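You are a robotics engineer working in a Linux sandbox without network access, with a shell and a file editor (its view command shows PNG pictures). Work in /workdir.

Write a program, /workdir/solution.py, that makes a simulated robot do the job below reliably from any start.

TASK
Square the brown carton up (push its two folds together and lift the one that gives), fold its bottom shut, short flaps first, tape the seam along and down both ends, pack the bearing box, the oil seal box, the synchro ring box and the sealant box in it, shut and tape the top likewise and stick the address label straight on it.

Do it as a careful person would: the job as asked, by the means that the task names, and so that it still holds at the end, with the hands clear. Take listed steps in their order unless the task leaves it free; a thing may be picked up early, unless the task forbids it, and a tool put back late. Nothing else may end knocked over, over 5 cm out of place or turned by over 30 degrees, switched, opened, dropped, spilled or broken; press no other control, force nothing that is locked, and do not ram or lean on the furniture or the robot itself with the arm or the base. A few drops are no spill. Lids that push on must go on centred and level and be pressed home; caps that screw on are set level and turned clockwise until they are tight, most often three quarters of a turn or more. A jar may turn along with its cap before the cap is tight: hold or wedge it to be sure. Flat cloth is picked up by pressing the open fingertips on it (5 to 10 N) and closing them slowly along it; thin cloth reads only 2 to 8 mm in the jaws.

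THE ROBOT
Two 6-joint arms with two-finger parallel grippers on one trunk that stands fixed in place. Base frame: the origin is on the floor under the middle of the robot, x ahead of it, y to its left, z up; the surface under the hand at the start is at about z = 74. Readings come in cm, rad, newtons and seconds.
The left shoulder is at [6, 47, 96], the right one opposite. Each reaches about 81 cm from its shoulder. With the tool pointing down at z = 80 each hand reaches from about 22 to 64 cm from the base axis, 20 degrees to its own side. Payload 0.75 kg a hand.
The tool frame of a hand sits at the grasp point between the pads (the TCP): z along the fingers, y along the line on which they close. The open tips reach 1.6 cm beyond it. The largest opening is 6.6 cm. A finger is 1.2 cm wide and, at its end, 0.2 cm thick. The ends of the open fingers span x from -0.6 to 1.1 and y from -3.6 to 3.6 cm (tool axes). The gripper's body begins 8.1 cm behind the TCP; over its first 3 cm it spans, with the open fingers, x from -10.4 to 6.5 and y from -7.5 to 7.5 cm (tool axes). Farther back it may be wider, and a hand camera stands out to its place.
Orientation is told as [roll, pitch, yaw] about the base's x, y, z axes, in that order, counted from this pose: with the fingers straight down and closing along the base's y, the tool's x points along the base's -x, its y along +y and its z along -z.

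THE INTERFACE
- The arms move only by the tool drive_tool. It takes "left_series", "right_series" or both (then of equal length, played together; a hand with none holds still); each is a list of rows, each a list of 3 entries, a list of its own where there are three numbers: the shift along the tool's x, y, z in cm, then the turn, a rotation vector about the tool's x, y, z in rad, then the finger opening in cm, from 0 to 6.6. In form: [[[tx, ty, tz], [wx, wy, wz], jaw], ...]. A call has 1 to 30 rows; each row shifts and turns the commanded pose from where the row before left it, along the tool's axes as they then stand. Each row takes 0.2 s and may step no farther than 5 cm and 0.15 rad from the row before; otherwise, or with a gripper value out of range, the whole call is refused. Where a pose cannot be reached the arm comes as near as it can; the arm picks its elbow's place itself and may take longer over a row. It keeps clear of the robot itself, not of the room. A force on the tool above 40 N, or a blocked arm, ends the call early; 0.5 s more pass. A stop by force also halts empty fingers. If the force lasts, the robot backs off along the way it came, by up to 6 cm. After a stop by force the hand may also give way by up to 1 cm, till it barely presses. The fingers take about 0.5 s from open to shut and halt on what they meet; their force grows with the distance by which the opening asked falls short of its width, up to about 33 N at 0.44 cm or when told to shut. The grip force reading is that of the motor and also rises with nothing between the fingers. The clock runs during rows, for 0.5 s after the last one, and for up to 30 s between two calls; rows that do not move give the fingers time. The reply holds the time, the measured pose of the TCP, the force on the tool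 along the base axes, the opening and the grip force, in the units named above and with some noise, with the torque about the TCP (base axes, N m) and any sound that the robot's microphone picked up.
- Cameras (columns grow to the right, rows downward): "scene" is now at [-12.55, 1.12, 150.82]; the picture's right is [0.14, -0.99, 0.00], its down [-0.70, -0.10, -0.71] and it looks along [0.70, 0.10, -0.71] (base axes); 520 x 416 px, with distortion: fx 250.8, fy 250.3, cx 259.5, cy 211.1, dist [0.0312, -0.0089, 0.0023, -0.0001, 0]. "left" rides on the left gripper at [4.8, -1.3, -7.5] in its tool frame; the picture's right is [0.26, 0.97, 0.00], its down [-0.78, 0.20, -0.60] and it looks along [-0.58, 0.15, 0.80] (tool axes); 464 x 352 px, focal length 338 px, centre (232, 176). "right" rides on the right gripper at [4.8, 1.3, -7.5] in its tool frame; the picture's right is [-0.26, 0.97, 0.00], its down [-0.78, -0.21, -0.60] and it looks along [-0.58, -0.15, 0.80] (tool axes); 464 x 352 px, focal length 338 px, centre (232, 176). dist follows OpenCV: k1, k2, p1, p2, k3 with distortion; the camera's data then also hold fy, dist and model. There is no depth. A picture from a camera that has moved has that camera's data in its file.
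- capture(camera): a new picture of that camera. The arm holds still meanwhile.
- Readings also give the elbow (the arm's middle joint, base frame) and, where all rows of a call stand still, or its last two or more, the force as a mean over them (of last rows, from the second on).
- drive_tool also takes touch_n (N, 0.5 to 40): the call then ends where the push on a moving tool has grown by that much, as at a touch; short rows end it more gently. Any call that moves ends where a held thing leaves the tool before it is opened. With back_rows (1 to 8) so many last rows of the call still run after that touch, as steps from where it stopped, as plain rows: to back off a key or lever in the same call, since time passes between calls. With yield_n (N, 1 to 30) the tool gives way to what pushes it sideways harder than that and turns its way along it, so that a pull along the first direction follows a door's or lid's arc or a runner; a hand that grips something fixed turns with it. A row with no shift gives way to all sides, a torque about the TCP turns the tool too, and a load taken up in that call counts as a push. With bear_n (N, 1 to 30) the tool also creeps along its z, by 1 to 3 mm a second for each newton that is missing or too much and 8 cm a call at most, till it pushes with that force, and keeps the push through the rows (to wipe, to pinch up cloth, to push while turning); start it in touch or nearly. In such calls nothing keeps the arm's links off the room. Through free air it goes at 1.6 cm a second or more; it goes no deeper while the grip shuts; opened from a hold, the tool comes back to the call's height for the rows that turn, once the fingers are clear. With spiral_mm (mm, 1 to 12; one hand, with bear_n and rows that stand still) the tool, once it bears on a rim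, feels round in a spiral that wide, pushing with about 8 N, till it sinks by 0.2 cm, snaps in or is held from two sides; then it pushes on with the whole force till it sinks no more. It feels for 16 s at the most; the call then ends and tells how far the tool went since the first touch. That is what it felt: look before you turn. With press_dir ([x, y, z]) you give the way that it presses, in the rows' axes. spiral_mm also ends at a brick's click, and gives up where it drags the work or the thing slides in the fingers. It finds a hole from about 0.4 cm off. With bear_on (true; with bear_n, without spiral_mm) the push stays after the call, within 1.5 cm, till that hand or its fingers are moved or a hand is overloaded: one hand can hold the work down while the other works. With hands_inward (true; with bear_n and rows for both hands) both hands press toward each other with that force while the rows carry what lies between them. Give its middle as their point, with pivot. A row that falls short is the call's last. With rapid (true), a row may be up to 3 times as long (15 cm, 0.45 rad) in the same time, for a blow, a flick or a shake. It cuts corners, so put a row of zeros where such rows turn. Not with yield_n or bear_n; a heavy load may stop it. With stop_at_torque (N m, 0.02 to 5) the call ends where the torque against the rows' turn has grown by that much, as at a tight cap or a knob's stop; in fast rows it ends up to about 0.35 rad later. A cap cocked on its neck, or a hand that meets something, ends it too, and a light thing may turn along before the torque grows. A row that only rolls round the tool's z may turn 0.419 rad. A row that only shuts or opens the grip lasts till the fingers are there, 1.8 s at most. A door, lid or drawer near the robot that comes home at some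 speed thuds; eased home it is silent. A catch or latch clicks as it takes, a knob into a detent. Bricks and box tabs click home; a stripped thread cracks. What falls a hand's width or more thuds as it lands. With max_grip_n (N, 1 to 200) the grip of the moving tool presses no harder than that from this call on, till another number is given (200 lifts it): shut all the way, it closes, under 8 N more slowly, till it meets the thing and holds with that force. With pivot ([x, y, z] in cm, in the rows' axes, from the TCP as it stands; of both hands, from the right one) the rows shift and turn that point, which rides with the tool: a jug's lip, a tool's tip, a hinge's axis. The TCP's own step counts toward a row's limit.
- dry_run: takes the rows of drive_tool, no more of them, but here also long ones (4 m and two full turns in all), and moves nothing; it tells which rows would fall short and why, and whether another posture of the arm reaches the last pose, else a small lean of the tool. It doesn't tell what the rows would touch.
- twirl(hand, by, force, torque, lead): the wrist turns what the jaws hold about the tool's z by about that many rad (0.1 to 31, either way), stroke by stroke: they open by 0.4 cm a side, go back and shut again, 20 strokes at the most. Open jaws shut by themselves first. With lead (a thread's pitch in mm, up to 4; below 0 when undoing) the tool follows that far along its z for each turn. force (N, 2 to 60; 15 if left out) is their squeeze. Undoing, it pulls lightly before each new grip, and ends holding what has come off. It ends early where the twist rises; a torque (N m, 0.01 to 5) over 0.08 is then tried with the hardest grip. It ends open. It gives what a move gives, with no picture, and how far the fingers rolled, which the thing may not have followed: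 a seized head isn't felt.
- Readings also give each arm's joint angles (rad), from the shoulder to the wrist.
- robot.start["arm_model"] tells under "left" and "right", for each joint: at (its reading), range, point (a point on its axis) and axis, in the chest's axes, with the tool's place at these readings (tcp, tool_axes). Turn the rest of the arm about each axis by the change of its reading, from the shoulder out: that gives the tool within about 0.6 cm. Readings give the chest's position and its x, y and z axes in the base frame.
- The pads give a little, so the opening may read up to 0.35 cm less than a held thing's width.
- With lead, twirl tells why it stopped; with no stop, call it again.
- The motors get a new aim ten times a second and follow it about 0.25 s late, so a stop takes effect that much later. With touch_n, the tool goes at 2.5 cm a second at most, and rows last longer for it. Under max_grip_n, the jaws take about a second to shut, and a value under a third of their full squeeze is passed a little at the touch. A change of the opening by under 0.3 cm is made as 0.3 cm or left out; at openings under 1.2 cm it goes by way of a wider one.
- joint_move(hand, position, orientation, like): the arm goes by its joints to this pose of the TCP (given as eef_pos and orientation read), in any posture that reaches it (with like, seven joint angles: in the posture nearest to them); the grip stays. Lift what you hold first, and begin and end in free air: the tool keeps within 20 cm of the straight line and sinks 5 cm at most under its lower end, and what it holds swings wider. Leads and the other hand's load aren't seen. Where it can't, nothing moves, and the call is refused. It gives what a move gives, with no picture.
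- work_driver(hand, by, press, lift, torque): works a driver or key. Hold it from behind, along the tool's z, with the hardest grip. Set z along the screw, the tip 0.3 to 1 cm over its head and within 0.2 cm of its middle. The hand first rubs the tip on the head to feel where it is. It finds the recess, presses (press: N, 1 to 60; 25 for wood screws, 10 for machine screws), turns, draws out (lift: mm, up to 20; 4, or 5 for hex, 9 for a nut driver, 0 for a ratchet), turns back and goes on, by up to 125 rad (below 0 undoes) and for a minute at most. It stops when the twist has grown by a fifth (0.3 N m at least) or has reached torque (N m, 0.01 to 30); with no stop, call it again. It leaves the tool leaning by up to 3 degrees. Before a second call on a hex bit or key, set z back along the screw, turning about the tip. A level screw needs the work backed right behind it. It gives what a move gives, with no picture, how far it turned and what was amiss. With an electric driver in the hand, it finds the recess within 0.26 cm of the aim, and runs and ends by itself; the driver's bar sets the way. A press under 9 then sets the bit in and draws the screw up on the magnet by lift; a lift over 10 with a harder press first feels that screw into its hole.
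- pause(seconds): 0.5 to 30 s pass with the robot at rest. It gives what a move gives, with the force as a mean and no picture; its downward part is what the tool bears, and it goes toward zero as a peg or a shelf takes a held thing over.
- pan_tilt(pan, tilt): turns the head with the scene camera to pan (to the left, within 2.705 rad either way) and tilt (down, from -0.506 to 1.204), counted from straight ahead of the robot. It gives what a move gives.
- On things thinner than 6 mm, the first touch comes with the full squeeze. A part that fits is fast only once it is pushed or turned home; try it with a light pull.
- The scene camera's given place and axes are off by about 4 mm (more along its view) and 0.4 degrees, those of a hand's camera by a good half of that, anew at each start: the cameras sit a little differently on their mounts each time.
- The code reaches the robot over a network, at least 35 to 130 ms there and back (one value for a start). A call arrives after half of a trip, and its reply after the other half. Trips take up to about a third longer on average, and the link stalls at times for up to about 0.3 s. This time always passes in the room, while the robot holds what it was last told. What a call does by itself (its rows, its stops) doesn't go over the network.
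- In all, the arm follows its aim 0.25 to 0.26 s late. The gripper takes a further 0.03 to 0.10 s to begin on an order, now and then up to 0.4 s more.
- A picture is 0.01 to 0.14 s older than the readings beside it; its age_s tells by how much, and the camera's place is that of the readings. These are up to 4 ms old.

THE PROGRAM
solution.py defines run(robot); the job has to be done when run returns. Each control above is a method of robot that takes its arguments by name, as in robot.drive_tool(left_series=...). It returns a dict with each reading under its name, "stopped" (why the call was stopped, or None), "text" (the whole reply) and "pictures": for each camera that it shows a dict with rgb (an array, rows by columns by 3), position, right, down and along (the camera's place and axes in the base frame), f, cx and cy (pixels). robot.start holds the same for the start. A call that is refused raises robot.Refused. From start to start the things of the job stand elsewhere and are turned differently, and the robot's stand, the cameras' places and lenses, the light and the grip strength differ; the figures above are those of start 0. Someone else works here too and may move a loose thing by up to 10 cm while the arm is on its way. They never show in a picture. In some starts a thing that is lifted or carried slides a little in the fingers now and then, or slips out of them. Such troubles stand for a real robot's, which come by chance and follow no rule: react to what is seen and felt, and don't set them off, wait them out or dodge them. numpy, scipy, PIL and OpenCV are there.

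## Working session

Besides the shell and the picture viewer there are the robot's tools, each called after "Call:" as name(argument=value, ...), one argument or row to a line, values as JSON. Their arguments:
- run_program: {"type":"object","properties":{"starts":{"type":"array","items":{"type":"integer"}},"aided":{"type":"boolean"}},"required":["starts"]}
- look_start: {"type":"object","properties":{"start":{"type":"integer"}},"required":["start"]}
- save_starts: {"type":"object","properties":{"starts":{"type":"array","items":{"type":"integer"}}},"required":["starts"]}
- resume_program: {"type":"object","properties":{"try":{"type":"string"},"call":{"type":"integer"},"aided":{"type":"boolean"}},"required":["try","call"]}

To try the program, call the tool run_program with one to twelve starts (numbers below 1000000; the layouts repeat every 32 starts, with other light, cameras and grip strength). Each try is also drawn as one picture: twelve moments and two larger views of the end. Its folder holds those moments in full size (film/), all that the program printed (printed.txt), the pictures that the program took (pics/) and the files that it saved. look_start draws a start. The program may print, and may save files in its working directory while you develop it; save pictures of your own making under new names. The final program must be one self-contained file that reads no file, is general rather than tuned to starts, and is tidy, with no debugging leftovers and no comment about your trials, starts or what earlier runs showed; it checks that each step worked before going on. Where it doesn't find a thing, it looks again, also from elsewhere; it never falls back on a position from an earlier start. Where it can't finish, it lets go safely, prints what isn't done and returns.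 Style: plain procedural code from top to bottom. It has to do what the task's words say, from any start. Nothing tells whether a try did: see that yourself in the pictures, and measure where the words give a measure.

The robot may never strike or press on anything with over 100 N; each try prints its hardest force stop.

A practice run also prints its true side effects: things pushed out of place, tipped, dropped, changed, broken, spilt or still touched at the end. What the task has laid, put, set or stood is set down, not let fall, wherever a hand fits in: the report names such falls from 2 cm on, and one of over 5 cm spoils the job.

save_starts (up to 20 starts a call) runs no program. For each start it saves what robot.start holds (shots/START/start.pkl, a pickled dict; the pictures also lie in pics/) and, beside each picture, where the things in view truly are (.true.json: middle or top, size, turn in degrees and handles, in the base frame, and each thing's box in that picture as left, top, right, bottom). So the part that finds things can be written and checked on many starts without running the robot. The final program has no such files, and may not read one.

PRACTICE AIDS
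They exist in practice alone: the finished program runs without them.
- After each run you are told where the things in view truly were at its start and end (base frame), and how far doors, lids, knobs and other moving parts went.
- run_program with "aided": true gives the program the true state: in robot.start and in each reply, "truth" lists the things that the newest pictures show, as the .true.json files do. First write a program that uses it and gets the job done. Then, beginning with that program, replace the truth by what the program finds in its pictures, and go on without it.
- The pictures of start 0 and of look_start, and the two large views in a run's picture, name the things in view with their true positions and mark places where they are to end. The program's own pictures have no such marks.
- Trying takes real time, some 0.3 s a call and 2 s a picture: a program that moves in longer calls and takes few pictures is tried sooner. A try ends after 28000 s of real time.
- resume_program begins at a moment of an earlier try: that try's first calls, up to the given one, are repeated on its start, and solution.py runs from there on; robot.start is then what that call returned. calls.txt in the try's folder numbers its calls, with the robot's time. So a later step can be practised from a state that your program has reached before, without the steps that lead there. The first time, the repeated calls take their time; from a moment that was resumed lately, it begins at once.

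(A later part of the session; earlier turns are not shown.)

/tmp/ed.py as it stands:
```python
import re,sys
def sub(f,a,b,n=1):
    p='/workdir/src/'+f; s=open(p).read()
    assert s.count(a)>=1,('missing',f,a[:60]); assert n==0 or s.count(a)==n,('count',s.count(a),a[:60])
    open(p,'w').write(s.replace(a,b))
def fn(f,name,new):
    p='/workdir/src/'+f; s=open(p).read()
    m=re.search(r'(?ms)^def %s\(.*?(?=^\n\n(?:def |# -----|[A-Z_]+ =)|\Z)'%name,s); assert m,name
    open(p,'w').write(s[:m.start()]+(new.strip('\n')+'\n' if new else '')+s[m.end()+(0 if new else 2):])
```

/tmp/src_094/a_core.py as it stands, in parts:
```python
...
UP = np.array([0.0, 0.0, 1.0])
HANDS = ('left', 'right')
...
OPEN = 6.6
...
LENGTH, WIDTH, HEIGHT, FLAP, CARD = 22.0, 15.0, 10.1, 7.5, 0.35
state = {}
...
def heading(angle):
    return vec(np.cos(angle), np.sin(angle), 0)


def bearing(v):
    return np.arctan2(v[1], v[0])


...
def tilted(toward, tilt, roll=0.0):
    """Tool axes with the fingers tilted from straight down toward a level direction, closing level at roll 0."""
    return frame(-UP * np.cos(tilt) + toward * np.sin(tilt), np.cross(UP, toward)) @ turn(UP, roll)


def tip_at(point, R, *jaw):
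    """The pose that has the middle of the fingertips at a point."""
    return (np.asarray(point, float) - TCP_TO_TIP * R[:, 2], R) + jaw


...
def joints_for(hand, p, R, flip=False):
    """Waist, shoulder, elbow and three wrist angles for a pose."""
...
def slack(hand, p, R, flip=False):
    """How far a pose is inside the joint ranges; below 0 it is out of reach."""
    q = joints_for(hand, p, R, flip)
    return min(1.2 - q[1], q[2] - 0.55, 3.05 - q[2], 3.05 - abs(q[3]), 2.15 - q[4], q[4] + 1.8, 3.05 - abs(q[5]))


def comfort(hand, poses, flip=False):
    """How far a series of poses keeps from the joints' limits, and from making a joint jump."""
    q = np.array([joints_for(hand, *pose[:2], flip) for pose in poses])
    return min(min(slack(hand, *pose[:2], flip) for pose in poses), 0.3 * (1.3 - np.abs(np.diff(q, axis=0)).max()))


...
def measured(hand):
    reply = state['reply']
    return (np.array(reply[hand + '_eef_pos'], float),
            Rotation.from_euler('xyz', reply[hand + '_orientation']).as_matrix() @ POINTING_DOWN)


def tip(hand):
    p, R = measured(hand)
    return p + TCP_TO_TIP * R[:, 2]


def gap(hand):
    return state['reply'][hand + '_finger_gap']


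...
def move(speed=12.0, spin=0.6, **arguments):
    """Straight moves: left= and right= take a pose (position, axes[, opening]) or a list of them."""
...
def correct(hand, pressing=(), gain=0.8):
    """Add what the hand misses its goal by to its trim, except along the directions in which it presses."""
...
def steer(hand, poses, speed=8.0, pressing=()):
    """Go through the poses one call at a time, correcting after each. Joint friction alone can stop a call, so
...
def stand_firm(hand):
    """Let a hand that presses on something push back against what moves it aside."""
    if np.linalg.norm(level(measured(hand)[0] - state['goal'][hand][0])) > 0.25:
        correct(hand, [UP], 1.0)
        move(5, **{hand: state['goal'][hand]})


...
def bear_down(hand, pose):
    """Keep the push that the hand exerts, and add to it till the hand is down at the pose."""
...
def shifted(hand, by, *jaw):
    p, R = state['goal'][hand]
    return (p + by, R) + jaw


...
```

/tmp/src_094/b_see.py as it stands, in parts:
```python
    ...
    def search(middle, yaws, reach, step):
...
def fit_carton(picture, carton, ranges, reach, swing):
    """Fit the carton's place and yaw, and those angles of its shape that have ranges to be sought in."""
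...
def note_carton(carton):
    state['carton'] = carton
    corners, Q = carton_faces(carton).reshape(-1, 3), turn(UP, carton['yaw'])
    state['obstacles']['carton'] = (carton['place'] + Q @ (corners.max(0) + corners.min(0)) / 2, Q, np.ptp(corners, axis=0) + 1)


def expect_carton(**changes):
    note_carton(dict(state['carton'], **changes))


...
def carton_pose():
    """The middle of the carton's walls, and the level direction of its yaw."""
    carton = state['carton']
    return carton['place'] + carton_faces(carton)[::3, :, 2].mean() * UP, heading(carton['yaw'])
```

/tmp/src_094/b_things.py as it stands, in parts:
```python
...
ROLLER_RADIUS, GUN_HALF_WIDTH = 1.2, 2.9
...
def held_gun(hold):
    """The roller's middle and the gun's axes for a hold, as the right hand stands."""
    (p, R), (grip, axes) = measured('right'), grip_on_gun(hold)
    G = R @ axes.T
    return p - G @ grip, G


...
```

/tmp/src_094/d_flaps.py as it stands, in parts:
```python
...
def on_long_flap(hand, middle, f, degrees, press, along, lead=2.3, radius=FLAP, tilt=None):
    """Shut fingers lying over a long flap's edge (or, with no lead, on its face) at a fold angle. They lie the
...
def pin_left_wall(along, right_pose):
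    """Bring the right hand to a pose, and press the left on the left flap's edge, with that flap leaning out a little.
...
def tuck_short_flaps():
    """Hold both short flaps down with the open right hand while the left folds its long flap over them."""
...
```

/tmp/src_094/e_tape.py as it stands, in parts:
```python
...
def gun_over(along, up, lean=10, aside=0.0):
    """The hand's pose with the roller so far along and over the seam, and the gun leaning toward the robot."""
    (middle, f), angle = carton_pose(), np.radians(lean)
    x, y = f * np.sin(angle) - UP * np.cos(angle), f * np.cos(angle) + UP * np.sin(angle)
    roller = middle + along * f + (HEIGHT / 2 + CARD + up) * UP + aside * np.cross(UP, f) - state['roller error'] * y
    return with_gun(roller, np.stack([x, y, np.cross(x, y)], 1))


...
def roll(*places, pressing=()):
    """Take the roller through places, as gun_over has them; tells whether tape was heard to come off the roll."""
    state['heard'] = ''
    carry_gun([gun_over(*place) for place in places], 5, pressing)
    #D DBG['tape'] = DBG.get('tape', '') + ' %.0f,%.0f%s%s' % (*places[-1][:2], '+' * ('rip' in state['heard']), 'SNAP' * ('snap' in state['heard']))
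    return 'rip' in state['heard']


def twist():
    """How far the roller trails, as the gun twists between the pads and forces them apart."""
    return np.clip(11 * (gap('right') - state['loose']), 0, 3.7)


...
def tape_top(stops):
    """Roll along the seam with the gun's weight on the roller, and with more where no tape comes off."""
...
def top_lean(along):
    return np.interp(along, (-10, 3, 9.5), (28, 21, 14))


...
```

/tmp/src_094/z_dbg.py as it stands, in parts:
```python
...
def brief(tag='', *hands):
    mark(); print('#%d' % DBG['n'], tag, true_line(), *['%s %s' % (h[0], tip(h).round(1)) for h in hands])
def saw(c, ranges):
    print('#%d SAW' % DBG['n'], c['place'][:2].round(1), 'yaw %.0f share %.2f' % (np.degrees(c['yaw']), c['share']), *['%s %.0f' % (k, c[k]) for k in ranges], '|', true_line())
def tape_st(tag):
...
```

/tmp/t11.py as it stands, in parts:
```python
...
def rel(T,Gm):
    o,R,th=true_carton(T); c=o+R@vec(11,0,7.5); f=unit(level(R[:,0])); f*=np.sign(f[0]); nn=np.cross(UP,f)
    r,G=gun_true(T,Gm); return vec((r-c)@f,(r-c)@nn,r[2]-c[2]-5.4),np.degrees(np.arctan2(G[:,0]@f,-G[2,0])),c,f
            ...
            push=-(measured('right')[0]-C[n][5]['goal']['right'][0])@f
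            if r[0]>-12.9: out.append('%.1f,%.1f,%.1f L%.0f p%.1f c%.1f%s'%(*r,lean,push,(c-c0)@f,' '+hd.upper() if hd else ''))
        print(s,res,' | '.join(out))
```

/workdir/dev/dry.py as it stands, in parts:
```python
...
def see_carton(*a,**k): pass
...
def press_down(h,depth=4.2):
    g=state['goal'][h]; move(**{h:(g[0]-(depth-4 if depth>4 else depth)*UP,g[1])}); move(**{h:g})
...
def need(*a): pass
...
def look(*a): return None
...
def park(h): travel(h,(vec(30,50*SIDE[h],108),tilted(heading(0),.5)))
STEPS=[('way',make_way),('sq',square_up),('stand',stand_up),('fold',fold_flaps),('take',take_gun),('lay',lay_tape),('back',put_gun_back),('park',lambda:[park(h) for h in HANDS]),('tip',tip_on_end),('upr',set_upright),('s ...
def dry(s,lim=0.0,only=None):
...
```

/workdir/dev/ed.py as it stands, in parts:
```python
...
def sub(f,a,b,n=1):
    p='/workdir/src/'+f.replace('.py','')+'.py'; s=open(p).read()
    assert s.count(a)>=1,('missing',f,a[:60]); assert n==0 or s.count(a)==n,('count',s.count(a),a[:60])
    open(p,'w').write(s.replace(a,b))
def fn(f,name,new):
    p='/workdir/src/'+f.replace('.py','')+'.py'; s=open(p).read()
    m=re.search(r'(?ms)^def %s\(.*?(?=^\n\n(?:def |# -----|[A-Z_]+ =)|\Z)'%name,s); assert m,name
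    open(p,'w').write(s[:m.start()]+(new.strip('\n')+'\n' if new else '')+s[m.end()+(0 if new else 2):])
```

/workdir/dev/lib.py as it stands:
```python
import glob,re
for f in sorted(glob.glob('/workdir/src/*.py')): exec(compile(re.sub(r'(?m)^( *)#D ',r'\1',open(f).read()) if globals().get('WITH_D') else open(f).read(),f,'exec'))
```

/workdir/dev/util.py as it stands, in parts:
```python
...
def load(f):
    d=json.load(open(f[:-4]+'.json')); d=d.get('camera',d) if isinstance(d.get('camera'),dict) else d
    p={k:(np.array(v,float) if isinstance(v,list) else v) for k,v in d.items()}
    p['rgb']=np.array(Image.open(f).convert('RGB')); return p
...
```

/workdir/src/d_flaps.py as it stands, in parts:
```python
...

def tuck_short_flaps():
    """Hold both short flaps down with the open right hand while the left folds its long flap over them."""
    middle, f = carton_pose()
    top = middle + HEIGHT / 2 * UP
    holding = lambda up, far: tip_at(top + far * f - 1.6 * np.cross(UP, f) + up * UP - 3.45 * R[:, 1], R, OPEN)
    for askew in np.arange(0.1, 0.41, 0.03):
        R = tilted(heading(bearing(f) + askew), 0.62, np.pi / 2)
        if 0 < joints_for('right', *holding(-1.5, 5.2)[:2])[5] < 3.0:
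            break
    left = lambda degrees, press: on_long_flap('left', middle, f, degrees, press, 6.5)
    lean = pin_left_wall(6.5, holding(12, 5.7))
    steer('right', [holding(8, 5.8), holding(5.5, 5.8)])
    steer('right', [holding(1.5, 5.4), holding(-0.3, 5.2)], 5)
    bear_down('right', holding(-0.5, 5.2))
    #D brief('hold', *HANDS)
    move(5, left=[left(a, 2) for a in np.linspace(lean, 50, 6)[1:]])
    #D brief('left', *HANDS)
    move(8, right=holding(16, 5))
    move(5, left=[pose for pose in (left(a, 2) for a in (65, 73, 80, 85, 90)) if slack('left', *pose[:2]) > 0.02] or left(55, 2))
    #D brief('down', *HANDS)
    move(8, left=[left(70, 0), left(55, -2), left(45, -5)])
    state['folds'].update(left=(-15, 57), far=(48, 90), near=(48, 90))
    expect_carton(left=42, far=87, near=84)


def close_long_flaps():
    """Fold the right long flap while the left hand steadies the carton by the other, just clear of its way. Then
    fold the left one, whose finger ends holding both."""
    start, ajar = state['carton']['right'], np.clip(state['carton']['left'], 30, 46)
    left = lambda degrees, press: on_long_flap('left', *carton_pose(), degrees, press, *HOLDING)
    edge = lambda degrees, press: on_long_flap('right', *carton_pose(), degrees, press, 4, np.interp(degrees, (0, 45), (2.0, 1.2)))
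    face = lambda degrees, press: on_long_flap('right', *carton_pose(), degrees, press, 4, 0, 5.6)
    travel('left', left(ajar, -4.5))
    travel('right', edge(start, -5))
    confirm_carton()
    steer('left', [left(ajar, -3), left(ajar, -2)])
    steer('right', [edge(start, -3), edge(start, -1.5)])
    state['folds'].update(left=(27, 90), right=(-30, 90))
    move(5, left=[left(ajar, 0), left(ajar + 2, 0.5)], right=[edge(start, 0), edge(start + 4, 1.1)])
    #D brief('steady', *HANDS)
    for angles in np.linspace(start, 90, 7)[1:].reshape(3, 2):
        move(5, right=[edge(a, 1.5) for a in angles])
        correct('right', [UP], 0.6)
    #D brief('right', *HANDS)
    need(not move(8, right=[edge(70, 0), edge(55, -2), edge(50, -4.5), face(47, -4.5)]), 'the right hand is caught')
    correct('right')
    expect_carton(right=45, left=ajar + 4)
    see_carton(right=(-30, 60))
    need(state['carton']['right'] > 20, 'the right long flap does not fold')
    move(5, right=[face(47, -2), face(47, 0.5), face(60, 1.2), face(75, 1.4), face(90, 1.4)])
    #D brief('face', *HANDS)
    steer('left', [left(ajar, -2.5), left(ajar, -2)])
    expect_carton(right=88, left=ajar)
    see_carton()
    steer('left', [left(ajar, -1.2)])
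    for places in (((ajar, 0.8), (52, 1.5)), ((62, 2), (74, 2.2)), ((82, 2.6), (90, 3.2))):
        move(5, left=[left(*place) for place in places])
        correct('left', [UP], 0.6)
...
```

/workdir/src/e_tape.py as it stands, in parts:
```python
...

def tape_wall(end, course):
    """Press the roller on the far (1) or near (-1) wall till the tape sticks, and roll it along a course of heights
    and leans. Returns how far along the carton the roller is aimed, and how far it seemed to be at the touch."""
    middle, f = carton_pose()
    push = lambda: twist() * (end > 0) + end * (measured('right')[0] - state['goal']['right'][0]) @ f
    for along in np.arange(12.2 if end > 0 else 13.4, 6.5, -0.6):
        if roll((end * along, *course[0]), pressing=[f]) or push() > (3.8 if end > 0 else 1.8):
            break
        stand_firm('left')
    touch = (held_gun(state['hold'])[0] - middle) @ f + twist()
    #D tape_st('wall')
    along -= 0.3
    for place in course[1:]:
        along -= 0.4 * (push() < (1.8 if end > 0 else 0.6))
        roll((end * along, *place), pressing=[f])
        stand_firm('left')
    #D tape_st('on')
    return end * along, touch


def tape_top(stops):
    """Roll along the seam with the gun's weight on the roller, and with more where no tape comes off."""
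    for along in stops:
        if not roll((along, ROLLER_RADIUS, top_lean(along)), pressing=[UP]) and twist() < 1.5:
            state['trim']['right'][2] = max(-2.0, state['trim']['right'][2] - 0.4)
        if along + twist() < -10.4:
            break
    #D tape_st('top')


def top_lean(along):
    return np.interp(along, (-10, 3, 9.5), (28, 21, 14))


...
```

```bash
cd /workdir; cat /tmp/t10.py
```

```text
exec(open('/workdir/dev/vis.py').read())
import re
RUN=sys.argv[1]
def gun_true(T,Gm):
    t=T['red tape gun']; d=vec(*t['centre'])-vec(*t['handles'][0])
    G=Rot.align_vectors([d,Gm[:,1]],[vec(9.35,1.7,0),vec(0,1,0)],weights=[1,10])[0].as_matrix()
    return vec(*t['centre'])+G@vec(14.15,-5.05,0),G
rows=[]
for s in map(int,sys.argv[2:]):
    D=pickle.load(open('/workdir/runs/%s_start%d/log.pkl'%(RUN,s),'rb')); C={c[0]:c for c in D['calls']}
    txt=open('/workdir/runs/%s_start%d/out.txt'%(RUN,s)).read()
    for h,w,t1,a,b,res in re.findall(r'(?s)#(\d+) beside .*?#(\d+) wall .*?#(\d+) top .*?#(\d+) top .*?#(\d+) lean .*?near ([\d.]+)',txt):
        state.update(D['log'][int(a)]); hold=state['hold'].copy(); o='%d %s re %.1f hold %s'%(s,res,state['roller error'],hold.round(1))
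        for tag,n in (('beside',h),('top1',t1),('top',a),('lean',b)):
            n=int(n); 
            while C[n][1]!='drive_tool': n-=1
            state['reply']=C[n][4]; T={t['name'].replace('brown carton ',''):t for t in C[n][4].get('truth',[])}
            ro,Gm=held_gun(hold)
            try: r,G=gun_true(T,Gm)
            except Exception: o+=' | ?'; continue
            e=(r-ro)
            o+=' | %s g(%.1f %.1f %.1f) ez %.1f tw %.2f'%(tag,*(e@Gm),e[2],gap('right')-state['loose'])
        print(o)
```

```bash
cd /workdir; python3 /tmp/t11.py 094 32 33 34 37 38 41 44 50 52 55 60 63 | cut -c1-520; python3 /tmp/t10.py 094 32 33 34 37 38 41 44 50 52 55 60 63
```

```text
32 1.00 -12.8,0.4,0.6 L56 p-0.8 c0.0 | -12.7,0.2,0.2 L56 p-0.3 c0.0 | -12.4,0.2,-0.0 L57 p-0.4 c0.0 | -12.5,0.4,-0.2 L57 p0.2 c0.0 | -12.5,-0.0,-1.2 L56 p0.1 c0.0 | -12.6,-0.1,-1.9 L55 p0.4 c0.0 | -12.5,-0.4,-2.1 L55 p1.0 c0.0 | -12.4,-0.6,-3.0 L53 p0.6 c0.0 RIP | -12.4,-0.9,-4.1 L51 p0.8 c0.0 RIP | -12.3,-0.8,-4.8 L49 p0.2 c0.0 | -12.3,-0.8,-6.2 L48 p0.3 c0.0 SNAP | -12.2,-0.6,-7.3 L46 p0.2 c0.0 | -12.3,-0.5,-7.0 L43 p1.1 c0.0
37 1.00 -12.7,-0.3,-0.4 L58 p0.1 c0.0 | -12.7,0.2,-0.4 L57 p0.4 c0.0 | -12.8,0.3,-0.8 L56 p0.8 c0.0 | -12.6,-0.3,-1.4 L54 p1.0 c0.0 | -12.5,-0.6,-1.8 L53 p1.0 c0.0 | -12.4,-0.8,-2.2 L51 p1.1 c0.0 RIP | -12.4,-0.6,-2.8 L50 p1.1 c0.0 | -12.4,-0.7,-4.1 L50 p1.1 c0.0 RIP | -12.5,-0.8,-5.4 L50 p1.0 c0.0 | -12.3,-1.5,-6.3 L43 p1.2 c0.0 | -12.9,-1.2,-5.6 L32 p1.1 c-0.0 SNAP
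38 1.00 -12.7,-1.1,-2.5 L59 p0.1 c0.0 | -12.5,-0.8,-2.6 L58 p0.2 c0.0 | -12.4,-0.7,-2.6 L57 p0.6 c0.0 | -12.4,-0.6,-2.7 L56 p1.0 c0.0 RIP | -12.4,-0.7,-3.5 L55 p1.0 c0.0 | -12.4,-1.0,-5.1 L54 p0.8 c0.0 RIP | -12.4,-1.0,-5.8 L54 p1.0 c0.0 SNAP | -12.3,-1.2,-6.0 L46 p1.1 c0.0
44 1.00 -12.7,-0.9,-3.8 L61 p0.2 c0.0 | -12.7,-0.6,-4.0 L59 p0.4 c0.0 | -12.7,-0.3,-4.3 L58 p0.7 c0.0 | -12.6,-0.3,-4.4 L58 p1.2 c0.0 | -12.6,-1.0,-5.1 L55 p1.1 c0.0 RIP | -12.3,-1.0,-6.1 L54 p1.0 c0.0 | -12.3,-1.0,-7.1 L53 p0.9 c0.0 | -12.4,-1.4,-8.1 L53 p1.0 c0.0 | -12.8,-1.9,-8.6 L44 p1.6 c0.0
44 1.00 -12.6,0.4,-3.2 L58 p0.1 c0.0 | -12.5,0.4,-3.5 L57 p0.4 c0.0 | -12.5,0.5,-3.8 L56 p0.8 c0.0 | -12.5,0.2,-4.3 L54 p1.1 c0.0 | -12.4,-0.2,-4.7 L52 p1.0 c0.0 RIP | -12.4,-0.2,-5.9 L51 p1.0 c0.0 SNAP | -12.4,-0.1,-6.9 L51 p1.0 c0.0 | -12.4,-0.0,-7.7 L51 p1.0 c0.0 | -12.4,-0.2,-7.9 L45 p1.4 c0.0
52 1.00 -12.5,-0.7,-0.4 L69 p0.2 c0.0 | -12.6,-0.3,-0.5 L68 p0.6 c0.0 | -12.4,-0.0,-0.5 L68 p1.2 c0.0 RIP | -12.5,-0.3,-1.8 L65 p1.3 c0.0 | -12.6,-0.8,-2.9 L62 p1.3 c0.0 RIP | -12.4,-1.1,-4.3 L56 p1.2 c0.0 | -12.4,-0.9,-4.1 L45 p1.1 c0.0 | -12.9,-1.0,-3.8 L35 p1.5 c0.0 SNAP
55 1.00 -12.5,-0.4,-3.1 L58 p-0.2 c0.0 | -12.5,-0.4,-3.4 L57 p0.2 c0.0 | -12.5,-0.5,-3.9 L56 p0.5 c0.0 | -12.4,-0.5,-4.0 L55 p0.7 c0.0 | -12.3,-0.2,-4.2 L53 p0.9 c0.0 RIP | -12.3,-0.1,-5.4 L52 p0.8 c0.0 SNAP | -12.4,-0.2,-6.6 L51 p0.8 c0.0 RIP | -12.4,-0.4,-7.6 L51 p0.7 c0.0 | -12.2,-0.5,-7.5 L45 p0.9 c0.0
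63 1.00 -12.8,0.8,-1.8 L66 p0.3 c0.0 | -12.7,1.0,-2.1 L65 p0.7 c0.0 | -12.7,1.0,-2.2 L65 p1.1 c0.0 RIP | -12.5,0.7,-2.9 L63 p1.5 c-0.0 | -12.5,0.0,-4.2 L60 p1.3 c-0.0 RIP | -12.5,-0.4,-5.0 L54 p1.2 c-0.0 | -12.5,-0.7,-5.9 L43 p1.1 c-0.0 | -12.7,-0.7,-5.4 L33 p1.1 c0.0 SNAP
32 0.00 re 0.7 hold [18.9 -0.5  3. ] | beside g(-0.3 0.7 -0.4) ez 0.4 tw 0.00 | top1 g(-0.2 1.2 0.1) ez 0.7 tw 0.00 | top g(-0.3 1.2 -0.1) ez 0.7 tw 0.00 | lean g(-0.0 1.8 0.2) ez 1.5 tw 0.00
32 1.00 re 0.9 hold [19.  -0.4  3.3] | beside g(-0.2 0.8 -0.0) ez 0.3 tw 0.00 | top1 g(0.0 1.4 -0.8) ez 0.5 tw 0.00 | top g(-0.1 1.5 -0.5) ez 0.7 tw 0.00 | lean g(0.3 1.8 0.1) ez 1.2 tw 0.00
33 0.00 re 0.4 hold [17.8 -1.   1.6] | beside g(0.1 0.5 -0.2) ez -0.0 tw 0.00 | top1 g(0.5 1.0 0.2) ez -0.0 tw 0.00 | top g(0.6 1.4 0.5) ez 0.1 tw 0.03 | lean g(1.7 1.2 1.0) ez 0.0 tw 0.00
33 0.14 re 0.8 hold [17.6 -0.8  1.5] | beside g(0.3 0.9 0.2) ez -0.2 tw 0.00 | top1 g(1.0 1.6 -0.1) ez -0.3 tw 0.00 | top g(1.2 1.8 0.3) ez -0.2 tw 0.00 | lean g(2.3 1.2 0.9) ez -0.4 tw 0.00
34 0.00 re -1.0 hold [17.9 -0.6  1.3] | beside g(0.2 -0.7 -0.3) ez -0.3 tw 0.00 | top1 g(0.5 -0.7 -0.3) ez -0.8 tw 0.00 | top g(0.8 -0.7 0.1) ez -1.0 tw 0.00 | lean g(1.5 -0.7 0.5) ez -1.4 tw 0.00
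34 0.00 re -0.9 hold [17.6 -0.5  1. ] | beside g(0.5 -0.4 0.1) ez -0.6 tw 0.00 | top1 g(1.0 -0.4 0.4) ez -1.1 tw 0.00 | top g(1.2 -0.2 0.5) ez -1.2 tw 0.00 | lean g(1.9 -0.4 1.0) ez -1.4 tw 0.00
37 1.00 re -0.8 hold [18.9  0.4  0.4] | beside g(0.4 -0.7 -0.5) ez -0.5 tw 0.00 | top1 g(0.1 -0.4 -0.8) ez -0.3 tw 0.00 | top g(-0.1 0.0 -0.7) ez 0.1 tw 0.00 | lean g(-1.1 0.5 -1.2) ez 1.0 tw 0.00
38 0.00 re -0.1 hold [18.1 -0.9  0.9] | beside g(0.1 -0.1 -0.1) ez -0.1 tw 0.00 | top1 g(0.5 0.4 0.5) ez -0.3 tw 0.00 | top g(0.8 2.4 0.6) ez 0.5 tw 0.17 | lean g(1.3 -0.1 0.2) ez -0.8 tw 0.00
38 0.00 re -0.5 hold [18.2 -1.1  1.2] | beside g(-0.1 -0.3 -0.4) ez 0.0 tw 0.00 | top1 g(0.2 0.3 -0.6) ez -0.1 tw 0.00 | top g(0.4 0.3 -0.5) ez -0.2 tw 0.00 | lean g(0.9 0.2 0.3) ez -0.1 tw 0.00
38 1.00 re -0.2 hold [17.7 -0.6  0.4] | beside g(0.1 0.2 0.1) ez -0.1 tw 0.00 | top1 g(0.5 0.5 0.2) ez -0.3 tw 0.00 | top g(0.8 0.6 0.4) ez -0.4 tw 0.00 | lean g(1.5 0.6 0.8) ez -0.3 tw 0.00
41 0.00 re 0.5 hold [18.6  0.1  0.8] | beside g(0.6 0.5 -0.2) ez -0.5 tw 0.00 | top1 g(0.8 1.9 0.0) ez -0.0 tw 0.06 | top g(0.7 2.3 -0.0) ez 0.5 tw 0.09 | lean g(-0.2 0.5 -0.8) ez 0.6 tw 0.00
44 1.00 re 0.9 hold [18.7 -0.7  1.6] | beside g(-0.1 0.9 0.8) ez 0.2 tw 0.00 | top1 g(0.5 1.1 0.3) ez -0.1 tw 0.00 | top g(0.9 1.7 0.4) ez 0.0 tw 0.05 | lean g(0.8 -0.7 -0.1) ez -1.0 tw 0.00
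44 1.00 re 0.8 hold [18.8 -0.9  1.4] | beside g(-0.1 0.9 0.8) ez 0.1 tw 0.00 | top1 g(0.7 1.4 0.0) ez -0.1 tw 0.02 | top g(1.0 0.4 -0.0) ez -0.7 tw -0.04 | lean g(0.8 -0.6 -0.2) ez -0.9 tw 0.00
50 0.00 re 0.6 hold [19.1  0.2  1.4] | beside g(0.5 0.4 -0.4) ez -0.5 tw 0.00 | top1 g(0.5 2.4 -0.4) ez 0.4 tw 0.09 | top g(0.2 2.7 -0.5) ez 1.1 tw 0.11 | lean g(-0.8 1.0 -1.6) ez 1.4 tw 0.00
52 0.00 re -0.3 hold [19.6 -0.1  0.6] | beside g(-0.6 -0.1 -0.4) ez 0.6 tw 0.00 | top1 g(-0.6 -0.2 -0.7) ez 0.5 tw 0.00 | top g(-0.7 0.0 -0.7) ez 0.7 tw 0.00 | lean g(-1.6 0.3 -1.2) ez 0.8 tw 0.00
52 1.00 re -0.8 hold [19.9 -0.2  0.7] | beside g(-0.9 -0.3 -0.4) ez 0.9 tw 0.00 | top1 g(-1.0 -0.2 -0.8) ez 0.8 tw 0.00 | top g(-1.2 -0.3 -0.7) ez 1.0 tw 0.00 | lean g(-2.0 0.2 -1.4) ez 0.9 tw 0.00
55 0.00 re 1.2 hold [18.4 -0.7  2.9] | beside g(-0.2 0.9 0.6) ez 0.3 tw 0.00 | top1 g(0.1 1.2 0.7) ez 0.3 tw 0.00 | top g(0.3 1.3 0.6) ez 0.3 tw 0.00 | lean g(0.8 0.6 1.3) ez 0.1 tw 0.00
55 1.00 re 1.3 hold [18.4 -0.7  3.3] | beside g(0.1 1.0 0.4) ez -0.0 tw 0.00 | top1 g(0.7 1.7 0.3) ez -0.0 tw 0.00 | top g(0.9 2.0 0.4) ez 0.2 tw 0.02 | lean g(1.4 0.7 0.6) ez -0.2 tw 0.00
60 0.00 re 0.5 hold [17.9 -0.4  1.3] | beside g(-0.0 0.2 0.3) ez 0.0 tw 0.00 | top1 g(0.5 0.5 0.3) ez -0.2 tw -0.03 | top g(0.4 0.3 0.3) ez -0.3 tw 0.00 | lean g(1.0 0.4 0.8) ez -0.2 tw -0.03
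63 1.00 re -1.1 hold [19.2 -0.3 -1.1] | beside g(-0.4 -0.9 -0.6) ez 0.3 tw 0.00 | top1 g(-0.3 -1.3 -0.5) ez -0.2 tw 0.00 | top g(-0.4 -1.2 -0.3) ez -0.1 tw 0.00 | lean g(-1.4 -1.2 -0.9) ez -0.6 tw 0.00
```

```bash
cd /workdir; cat > /tmp/t19.py <<'E'
exec(open('/workdir/dev/vis.py').read())
import re
RUN=sys.argv[1]
exec(open('/tmp/t11.py').read().split('RUN=sys.argv[1]')[1].split('for s in')[0])
for s in map(int,sys.argv[2:]):
    D=pickle.load(open('/workdir/runs/%s_start%d/log.pkl'%(RUN,s),'rb')); C={c[0]:c for c in D['calls']}
    txt=open('/workdir/runs/%s_start%d/out.txt'%(RUN,s)).read()
    for t1,t2,a,b,res in re.findall(r'(?s)#(\d+) top .*?#(\d+) top .*?#(\d+) lean .*?#(\d+) away .*?near ([\d.]+)',txt):
        t1,t2,a,b=int(t1),int(t2),int(a),int(b); state.update(D['log'][a]); top=[]; wall=[]; mid,ff=carton_pose(); last=None
        for n in range(t1,b-2):
            if n not in C or C[n][1]!='drive_tool': continue
            state['reply']=C[n][4]; T={t['name'].replace('brown carton ',''):t for t in C[n][4].get('truth',[])}
            try: r,lean,c,f=rel(T,held_gun(state['hold'])[1])
            except Exception: continue
            hd=''.join(l[7:11] for l in C[n][4]['text'].split('\n') if l.startswith('heard'))
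            drift=((c-12*f)-(mid-12*ff))@np.cross(UP,f)
            if n==t1: d1=drift
            if n<=t2 and r[0]>-11.3: last='%.1f,%.1f,%.1f'%tuple(r); d2=drift
            if n>=a and r[0]>-12.75 and len(wall)<3: wall.append('%.1f,%.1f L%.0f%s'%(r[1],r[2],lean,' '+hd.upper() if hd else ''))
            if n==a: la='%.1f,%.1f,%.1f'%tuple(r); d3=drift
        print(s,res,'drift %.1f %.1f %.1f'%(d1,d2,d3),'last top',last,'lean',la,'wall',' | '.join(wall))
E
python3 /tmp/t19.py 094 32 33 34 37 38 41 44 50 52 55 60 63
```

```text
32 0.00 drift -0.0 -0.1 -0.0 last top -10.1,0.0,1.0 lean -13.5,2.5,-1.3 wall 2.4,-2.3 L55 | 1.9,-3.0 L54 | 1.8,-3.1 L52
32 1.00 drift 0.0 0.0 0.0 last top -10.2,0.5,1.0 lean -13.4,0.1,1.1 wall 0.2,0.2 L56 | 0.2,-0.0 L57 | 0.4,-0.2 L57
33 0.00 drift 0.0 -0.1 -0.0 last top -10.2,-0.3,1.0 lean -13.0,-2.2,-1.2 wall -2.8,-1.9 L55 | -2.9,-2.2 L55 | -2.7,-2.3 L54
33 0.14 drift -0.1 -0.1 -0.1 last top -10.1,-0.2,1.1 lean -12.3,-0.9,-1.8 wall -0.9,-1.8 L53 | -1.1,-2.8 L52 | -1.3,-3.7 L50
34 0.00 drift 0.6 1.0 1.0 last top -10.0,-1.0,1.0 lean -13.4,-2.7,-2.1 wall -2.7,-2.2 L55 | -2.5,-2.4 L54 | -2.3,-2.7 L53
34 0.00 drift -0.2 -0.2 -0.2 last top -10.6,-0.3,1.0 lean -12.7,-1.3,-1.1 wall -1.3,-1.1 L53 | -1.6,-1.4 L53 | -1.8,-1.6 L52
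37 1.00 drift 0.1 0.2 0.2 last top -10.1,0.7,1.0 lean -14.6,0.3,0.3 wall -0.3,-0.4 L58 | 0.2,-0.4 L57 | -0.3,-1.4 L54
38 0.00 drift 0.9 0.9 0.9 last top -10.9,-1.6,0.9 lean -14.0,-2.1,-0.9 wall -3.4,-2.0 L57 | -3.4,-2.2 L56 | -3.9,-3.3 L51
38 0.00 drift 0.5 1.0 1.4 last top -10.6,-0.5,1.0 lean -13.6,-1.9,-1.8 wall -1.7,-1.6 L67 | -1.3,-1.9 L66 | -1.5,-2.1 L65
38 1.00 drift -0.2 -0.2 -0.2 last top -10.2,-0.2,1.0 lean -12.7,-1.1,-2.5 wall -1.1,-2.5 L59 | -0.8,-2.6 L58 | -0.7,-2.6 L57
41 0.00 drift -0.2 0.6 0.5 last top -10.7,-0.7,0.9 lean -14.1,3.3,-2.8 wall 3.7,-5.2 L49 | 3.9,-5.4 L48 SNAP | 3.9,-5.5 L47
44 1.00 drift 0.3 0.7 0.7 last top -10.5,-1.1,1.0 lean -14.4,-0.8,-4.0 wall -0.9,-3.8 L61 | -0.6,-4.0 L59 | -0.3,-4.3 L58
44 1.00 drift -0.2 -0.1 -0.1 last top -10.0,-0.3,0.9 lean -14.4,-0.0,-3.4 wall 0.4,-3.2 L58 | 0.4,-3.5 L57 | 0.5,-3.8 L56
50 0.00 drift -0.3 -0.2 -0.2 last top -10.3,0.7,0.9 lean -14.9,4.0,-1.1 wall 4.5,-4.8 L48 | 4.5,-4.9 L47 SNAP | 4.7,-6.7 L46
52 0.00 drift -0.2 -0.1 -0.1 last top -10.8,0.6,1.0 lean -16.5,-2.5,-0.6 wall -1.9,-0.8 L69 | -1.6,-1.1 L68 | -2.0,-1.5 L67
52 1.00 drift -0.5 -0.5 -0.5 last top -10.8,1.4,1.0 lean -16.4,-0.2,0.2 wall -0.7,-0.4 L69 | -0.3,-0.5 L68 | -0.0,-0.5 L68 RIP
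55 0.00 drift -0.3 0.4 0.5 last top -10.3,-1.1,1.0 lean -14.1,-2.0,-3.0 wall -1.3,-3.0 L59 | -1.3,-3.2 L58 | -1.4,-3.6 L57
55 1.00 drift -0.2 -0.2 -0.2 last top -10.5,-0.1,1.0 lean -13.3,-0.1,-2.5 wall -0.4,-3.1 L58 | -0.4,-3.4 L57 | -0.5,-3.9 L56
60 0.00 drift 0.0 0.3 0.3 last top -10.0,-0.7,1.1 lean -12.5,-2.0,-3.7 wall -2.0,-3.7 L55 | -1.9,-4.4 L53 | -1.9,-4.5 L51
63 1.00 drift 0.0 0.3 0.3 last top -10.7,-0.1,1.0 lean -15.9,0.4,-1.7 wall 1.0,-2.1 L65 | 1.0,-2.2 L65 RIP | 0.7,-2.9 L63
```

```bash
cd /workdir; cat dev/ed.py; python3 - <<'E'
exec(open('/workdir/dev/ed.py').read())
# ---- A: near tail
fn('e_tape','tape_wall','''def follow_carton():
    """Note how far the carton has given way under the hands."""
    found = fit_carton(look(), state['carton'], {}, 1.0, 0.04)
    #D saw(found, {})
    if found['share'] > 0.3:
        note_carton(found)


def tape_far_wall():
    """Press the roller on the far wall till the tape sticks, and roll it up and over the edge."""
    middle, f = carton_pose()
    roll((14.3, -4, 9, -6), (14, -4.6, 8), (13.4, -4.6, 7), (12.8, -4.6, 7))
    state['loose'] = gap('right')
    #D tape_st('beside')
    push = lambda: twist() + (measured('right')[0] - state['goal']['right'][0]) @ f
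    for along in np.arange(12.2, 6.5, -0.6):
        if roll((along, -4.6, 7), pressing=[f]) or push() > 3.8:
            break
        stand_firm('left')
    touch = (held_gun(state['hold'])[0] - middle) @ f + twist()
    #D tape_st('wall')
    along -= 0.3
    for up in (-3.4, -2.2, -1.0):
        along -= 0.4 * (push() < 1.8)
        roll((along, up, 7), pressing=[f])
        stand_firm('left')
    #D tape_st('on')
    roll((along + 0.7, 0.1, 7), pressing=[f])
    state['roller error'] = np.clip(LENGTH / 2 + ROLLER_RADIUS + 0.15 - touch, -1.5, 1.5)
    #D print('roller error %.1f' % state['roller error'])
    roll((12.2, 1.0, 8), pressing=[f])
    roll((11.5, 2.6, 10), (9.6, 2.4, 13))
    #D tape_st('over')
''')
fn('e_tape','tape_top','''def tape_top(stops):
    """Roll along the seam with the gun's weight on the roller, and with more where no tape comes off.
    Returns how much higher the roller is than it seems."""
    top, errors = carton_pose()[0][2] + HEIGHT / 2 + CARD, []
    for along in stops:
        if not roll((along, ROLLER_RADIUS, top_lean(along)), pressing=[UP]) and twist() < 1.5:
            state['trim']['right'][2] = max(-2.0, state['trim']['right'][2] - 0.4)
        errors.append(top + 1.0 - held_gun(state['hold'])[0][2] - 0.3 * twist())
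        if along + twist() < -10.4:
            break
    #D tape_st('top'); print('   errors', np.round(errors, 1))
    return np.median(errors)
''')
fn('e_tape','lay_tape','''def near_push():
    return (state['goal']['right'][0] - measured('right')[0]) @ carton_pose()[1]


def stick_to_near_wall(lean):
    """Press the roller on the near wall till tape comes off. As it sticks only in line with the strip, the roller
    tries to either side too. Returns how far along and aside the roller is aimed."""
    f, along = carton_pose()[1], -15.0
    for aside, firm_steps in ((0.35, 2), (1.75, 2), (-1.05, 2), (0.35, 4), (3.0, 3), (-2.3, 3)):
        roll((along, -1.5, lean, aside), (along, -1.5, lean, aside))
        while firm_steps and along < -7:
            along += 0.6
            if roll((along, -1.5, lean, aside), pressing=[f]) or 'snap' in state['heard']:
                #D tape_st('stuck %.1f' % aside)
                return along, aside
            firm_steps -= near_push() > 0.85
            stand_firm('left')
        #D tape_st('not stuck %.1f' % aside)
        along = min(along - 3.6, -12.0)
        roll((along, -1.5, lean, aside), pressing=[f])
    return along, 0.0


def tape_near_wall():
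    """Lean the gun far over, roll tape down the near wall, and straighten the gun till its blade cuts the tape."""
    f = carton_pose()[1]
    lean = next((lean for lean in (68, 65, 62, 59) if comfort('right', [gun_over(s, -2, lean) for s in (-15, -13.5, -12)]) > 0.06), 56)
    roll((-13.8, 2.2, 40), (-15.2, 1.2, 52), (-15.2, 0, lean))
    #D tape_st('lean %d' % lean)
    along, aside = stick_to_near_wall(lean)
    for up, steepest in ((-2.6, 66), (-3.7, 63), (-4.7, 58), (-4.6, 49), (-4.6, 40), (-4.6, 31), (-4.6, 23)):
        if 'snap' not in state['heard']:
            along, aside = along + 0.3 * (near_push() < 0.7), aside + 0.12
            roll((along, up, min(lean, steepest), aside), pressing=[f])
            stand_firm('left')
    #D tape_st('cut')
    roll((-15, -4.5, 40), (-16.5, -4, 36, -4), (-16.5, -2, 35, -12))
    #D tape_st('away')


def lay_tape():
    """Roll tape up the far wall, along the seam and down the near wall, while the left hand holds the carton.
    The roller leaves the carton at the edges, as the tape bridges a short way."""
    tape_far_wall()
    state['trim']['right'][2] = 0
    tape_top((9.3, 7.6, 5.5, 3.3, 1))
    follow_carton()
    middle, f = carton_pose()
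    n = np.cross(UP, f)
    beside = lambda up: tip_at(middle - 3 * f + 5.8 * n + (HEIGHT / 2 + CARD + up) * UP, tilted(-n, 0.95))
    move(6, left=[shifted('left', 8 * UP), beside(7)])
    state['trim']['left'][:3] = 0
    steer('left', [beside(3), beside(1.5)], 5)
    steer('left', [beside(0)], 5, [UP])
    press_down('left', 2.8)
    height_error = tape_top((-1.3, -3.7, -6.1, -8.4, -10.2, -11.2, -12.2, -13.2, -14.0))
    state['trim']['right'][2] += 1.0
    roll((-11.3, 2.2, 28), pressing=[UP])
    follow_carton()
    state['trim']['right'][2] = 1.5
    state['roller error'] = np.clip(1.35 * height_error, -1.5, 1.5)
    tape_near_wall()
''')
# ---- B: long flaps
sub('d_flaps',"move(5, left=[left(ajar, 0), left(ajar + 2, 0.5)], right=","move(5, left=[left(ajar, 0), left(max(ajar + 2, 45), 0.5)], right=")
sub('d_flaps',"""    need(not move(8, right=[edge(70, 0), edge(55, -2), edge(50, -4.5), face(47, -4.5)]), 'the right hand is caught')
    correct('right')
    expect_carton(right=45, left=ajar + 4)
    see_carton(right=(-30, 60))
    need(state['carton']['right'] > 20, 'the right long flap does not fold')
""","""    folded = tip('right')[2] < carton_pose()[0][2] + HEIGHT / 2 + 3.3
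    need(not move(8, right=[edge(70, 0), edge(55, -2), edge(50, -4.5), face(47, -4.5)]), 'the right hand is caught')
    need(folded, 'the right long flap does not fold')
    correct('right')
    expect_carton(right=45, left=max(ajar + 4, 47))
    see_carton()
""")
# ---- C: tuck
fn('d_flaps','tuck_short_flaps','''def tuck_short_flaps():
    """Hold both short flaps down with the open right hand while the left folds its long flap over them."""
    middle, f = carton_pose()
    top = middle + HEIGHT / 2 * UP
    holding = lambda up, far: tip_at(top + far * f - 1.6 * np.cross(UP, f) + up * UP - 3.45 * R[:, 1], R, OPEN)
    for askew in np.arange(0.1, 0.41, 0.03):
        R = tilted(heading(bearing(f) + askew), 0.62, np.pi / 2)
        if 0 < joints_for('right', *holding(-1.5, 5.2)[:2])[5] < 3.0:
            break
    left = lambda degrees, press, along: on_long_flap('left', middle, f, degrees, press, along)
    reached = lambda degrees, along: slack('left', *left(degrees, 2, along)[:2]) > 0.02
    along = next((s for s in (6.5, 6.0, 5.5) if reached(50, s)), 5.0)
    far = np.clip(LENGTH / 2 + 1.5 - FLAP * np.sin(np.radians(state['carton']['far'])), 5.8, 7.0)
    lean = pin_left_wall(along, holding(12, far))
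    steer('right', [holding(8, far), holding(5.5, far)])
    steer('right', [holding(3.3, far), holding(1.5, 5.4), holding(-0.3, 5.2)], 5)
    bear_down('right', holding(-0.5, 5.2))
    #D brief('hold', *HANDS)
    angles = [a for a in np.linspace(lean, 50, 7)[1:] if a < 25 or reached(a, along)]
    move(5, left=[left(a, 2, along) for a in angles])
    #D brief('left %.0f at %.1f' % (angles[-1], along), *HANDS)
    move(8, right=holding(16, 5))
    along = next((s for s in np.arange(along, -4, -1.0) if reached(90, s)), -4.0)
    move(5, left=[left(a, 2, along) for a in np.linspace(angles[-1], 90, 6)])
    #D brief('down at %.1f' % along, *HANDS)
    move(8, left=[left(70, 0, along), left(55, -2, along), left(45, -5, along)])
    state['folds'].update(left=(-15, 57), far=(48, 90), near=(48, 90))
    expect_carton(left=42, far=87, near=84)
''')
E
cat > /tmp/t20.py <<'E'
exec(open('/workdir/dev/vis.py').read())
import re
for s in map(int,sys.argv[2:]):
    D=pickle.load(open('/workdir/runs/%s_start%d/log.pkl'%(sys.argv[1],s),'rb')); C={c[0]:c for c in D['calls']}
    txt=open('/workdir/runs/%s_start%d/out.txt'%(sys.argv[1],s)).read()
    o=[]
    for n,tag,rest in re.findall(r'#(\d+) \((-?[\d.]+, [-\d., ]+)\) (.*)',txt)[:10]:
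        n=int(n); state['reply']=C[n][4]; st=D['log'][n]; state['carton']=st['carton']; nn=np.cross(UP,carton_pose()[1])
        sep=(tip('left')-tip('right'))@nn; cs=((st['aim']['left'][0]+1.6*st['aim']['left'][1][:,2])-(st['aim']['right'][0]+1.6*st['aim']['right'][1][:,2]))@nn
        m=re.search(r'c \[\s*([-\d.]+)\s+([-\d.]+)\s+([-\d.]+)\s*\] yaw (\S+) up (\S+) th (\d+)',rest)
        o.append('%.1f/%.1f %s'%(sep,cs,'z%s th%s'%(m.group(3),m.group(6)) if m else '?'))
    print(s,' | '.join(o[1:]))
E
python3 /tmp/t20.py 094 32 33 34 37 38 41 44 50 52 55 60 63
```

```text
import re,sys
def sub(f,a,b,n=1):
    p='/workdir/src/'+f.replace('.py','')+'.py'; s=open(p).read()
    assert s.count(a)>=1,('missing',f,a[:60]); assert n==0 or s.count(a)==n,('count',s.count(a),a[:60])
    open(p,'w').write(s.replace(a,b))
def fn(f,name,new):
    p='/workdir/src/'+f.replace('.py','')+'.py'; s=open(p).read()
    m=re.search(r'(?ms)^def %s\(.*?(?=^\n\n(?:def |# -----|[A-Z_]+ =)|\Z)'%name,s); assert m,name
    open(p,'w').write(s[:m.start()]+(new.strip('\n')+'\n' if new else '')+s[m.end()+(0 if new else 2):])
32 16.8/16.3 z86.6 th90 | 16.4/9.7 z86.6 th90 | 16.1/9.7 z89.4 th90 | 16.1/9.7 z94.5 th90 | 16.2/9.7 z93.1 th90 | 16.1/9.7 z90.5 th90 | 16.2/9.7 z86.5 th90 | 16.3/9.7 z85.4 th90 | 16.2/9.7 z85.3 th90
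33 16.8/16.3 z86.6 th90 | 16.0/9.7 z86.6 th90 | 15.4/9.7 z89. th90 | 15.6/9.7 z94.4 th90 | 15.5/9.7 z93.5 th90 | 16.2/9.7 z91. th90 | 16.8/9.7 z86.5 th88 | 15.6/9.7 z85.4 th88 | 15.6/9.7 z85.3 th88
34 16.7/16.3 z86.6 th90 | 15.6/9.7 z86.6 th90 | 15.4/9.7 z89.5 th90 | 15.2/9.7 z94.6 th90 | 15.2/9.7 z93.8 th90 | 15.2/9.7 z91.4 th90 | 15.2/9.7 z87.3 th90 | 15.2/9.7 z85.5 th90 | 15.3/9.7 z85.3 th90
37 16.9/16.3 z86.6 th90 | 17.1/9.7 z86.6 th90 | 16.5/9.7 z89.2 th90 | 14.8/10.6 z89.5 th90 | 16.6/9.7 z90.3 th90 | 16.8/9.7 z89.8 th90 | 16.8/9.7 z86. th90 | 16.6/9.7 z86.3 th90 | 16.7/9.7 z86.3 th90
38 16.8/16.3 z86.6 th89 | 15.3/9.7 z86.6 th89 | 15.1/9.7 z89.4 th89 | 15.0/9.7 z94.7 th89 | 14.9/9.7 z94.6 th89 | 14.9/9.7 z92.3 th89 | 14.9/9.7 z88.3 th89 | 14.9/9.7 z85.8 th89 | 15.0/9.7 z85.5 th89
41 16.9/16.3 z86.6 th90 | 15.8/9.7 z86.6 th90 | 15.7/9.7 z89.5 th90 | 15.6/9.7 z94.7 th90 | 14.9/9.7 z94. th90 | 15.8/9.7 z90.6 th90 | 16.7/9.7 z86.9 th90 | 16.3/9.7 z86.2 th90 | 15.8/9.7 z85.6 th90
44 16.8/16.3 z86.6 th90 | 15.3/9.7 z86.6 th90 | 15.2/9.7 z89.5 th90 | 15.1/9.7 z94.6 th90 | 15.0/9.7 z93.9 th90 | 15.1/9.7 z91. th90 | 15.7/9.7 z87. th90 | 15.2/9.7 z85.7 th90 | 14.9/9.7 z85.3 th90
50 17.1/16.3 z86.6 th90 | 17.1/10.6 z86.7 th90 | 16.7/10.6 z90.1 th90 | 16.9/10.6 z91. th90 | 11.1/10.6 z86.6 th90 | 9.7/9.7 z86.6 th90 | 10.2/10.2 z86.6 th90 | 10.8/10.8 z86.6 th90 | 11.2/11.2 z86.6 th90
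52 16.8/16.3 z86.6 th90 | 16.6/9.7 z86.6 th90 | 16.4/9.7 z89.3 th90 | 16.2/9.7 z94.3 th90 | 16.2/9.7 z93.4 th90 | 16.6/9.7 z90.6 th90 | 17.2/9.7 z86.7 th90 | 17.0/9.7 z86. th90 | 16.5/9.7 z85.5 th90
55 16.8/16.3 z86.6 th89 | 15.6/9.7 z86.6 th89 | 15.4/9.7 z89.3 th89 | 15.2/9.7 z94.8 th89 | 15.1/9.7 z94.2 th89 | 15.1/9.7 z92. th89 | 15.1/9.7 z87.8 th89 | 15.1/9.7 z85.5 th89 | 15.2/9.7 z85.4 th89
60 16.8/16.3 z86.6 th90 | 16.6/9.7 z86.6 th90 | 15.4/9.7 z88.4 th90 | 16.4/10.6 z95.5 th90 | 16.3/9.7 z93.9 th90 | 16.3/9.7 z90.8 th90 | 17.7/9.7 z86.4 th90 | 16.4/9.7 z85.5 th90 | 16.2/9.7 z85.3 th90
63 16.7/16.3 z86.6 th90 | 16.3/9.7 z86.6 th90 | 16.1/9.7 z89.6 th90 | 16.0/9.7 z94.5 th90 | 16.0/9.7 z92.7 th90 | 16.3/9.7 z89.9 th90 | 17.0/9.7 z86. th90 | 16.5/9.7 z85.6 th90 | 16.3/9.7 z85.3 th90
```

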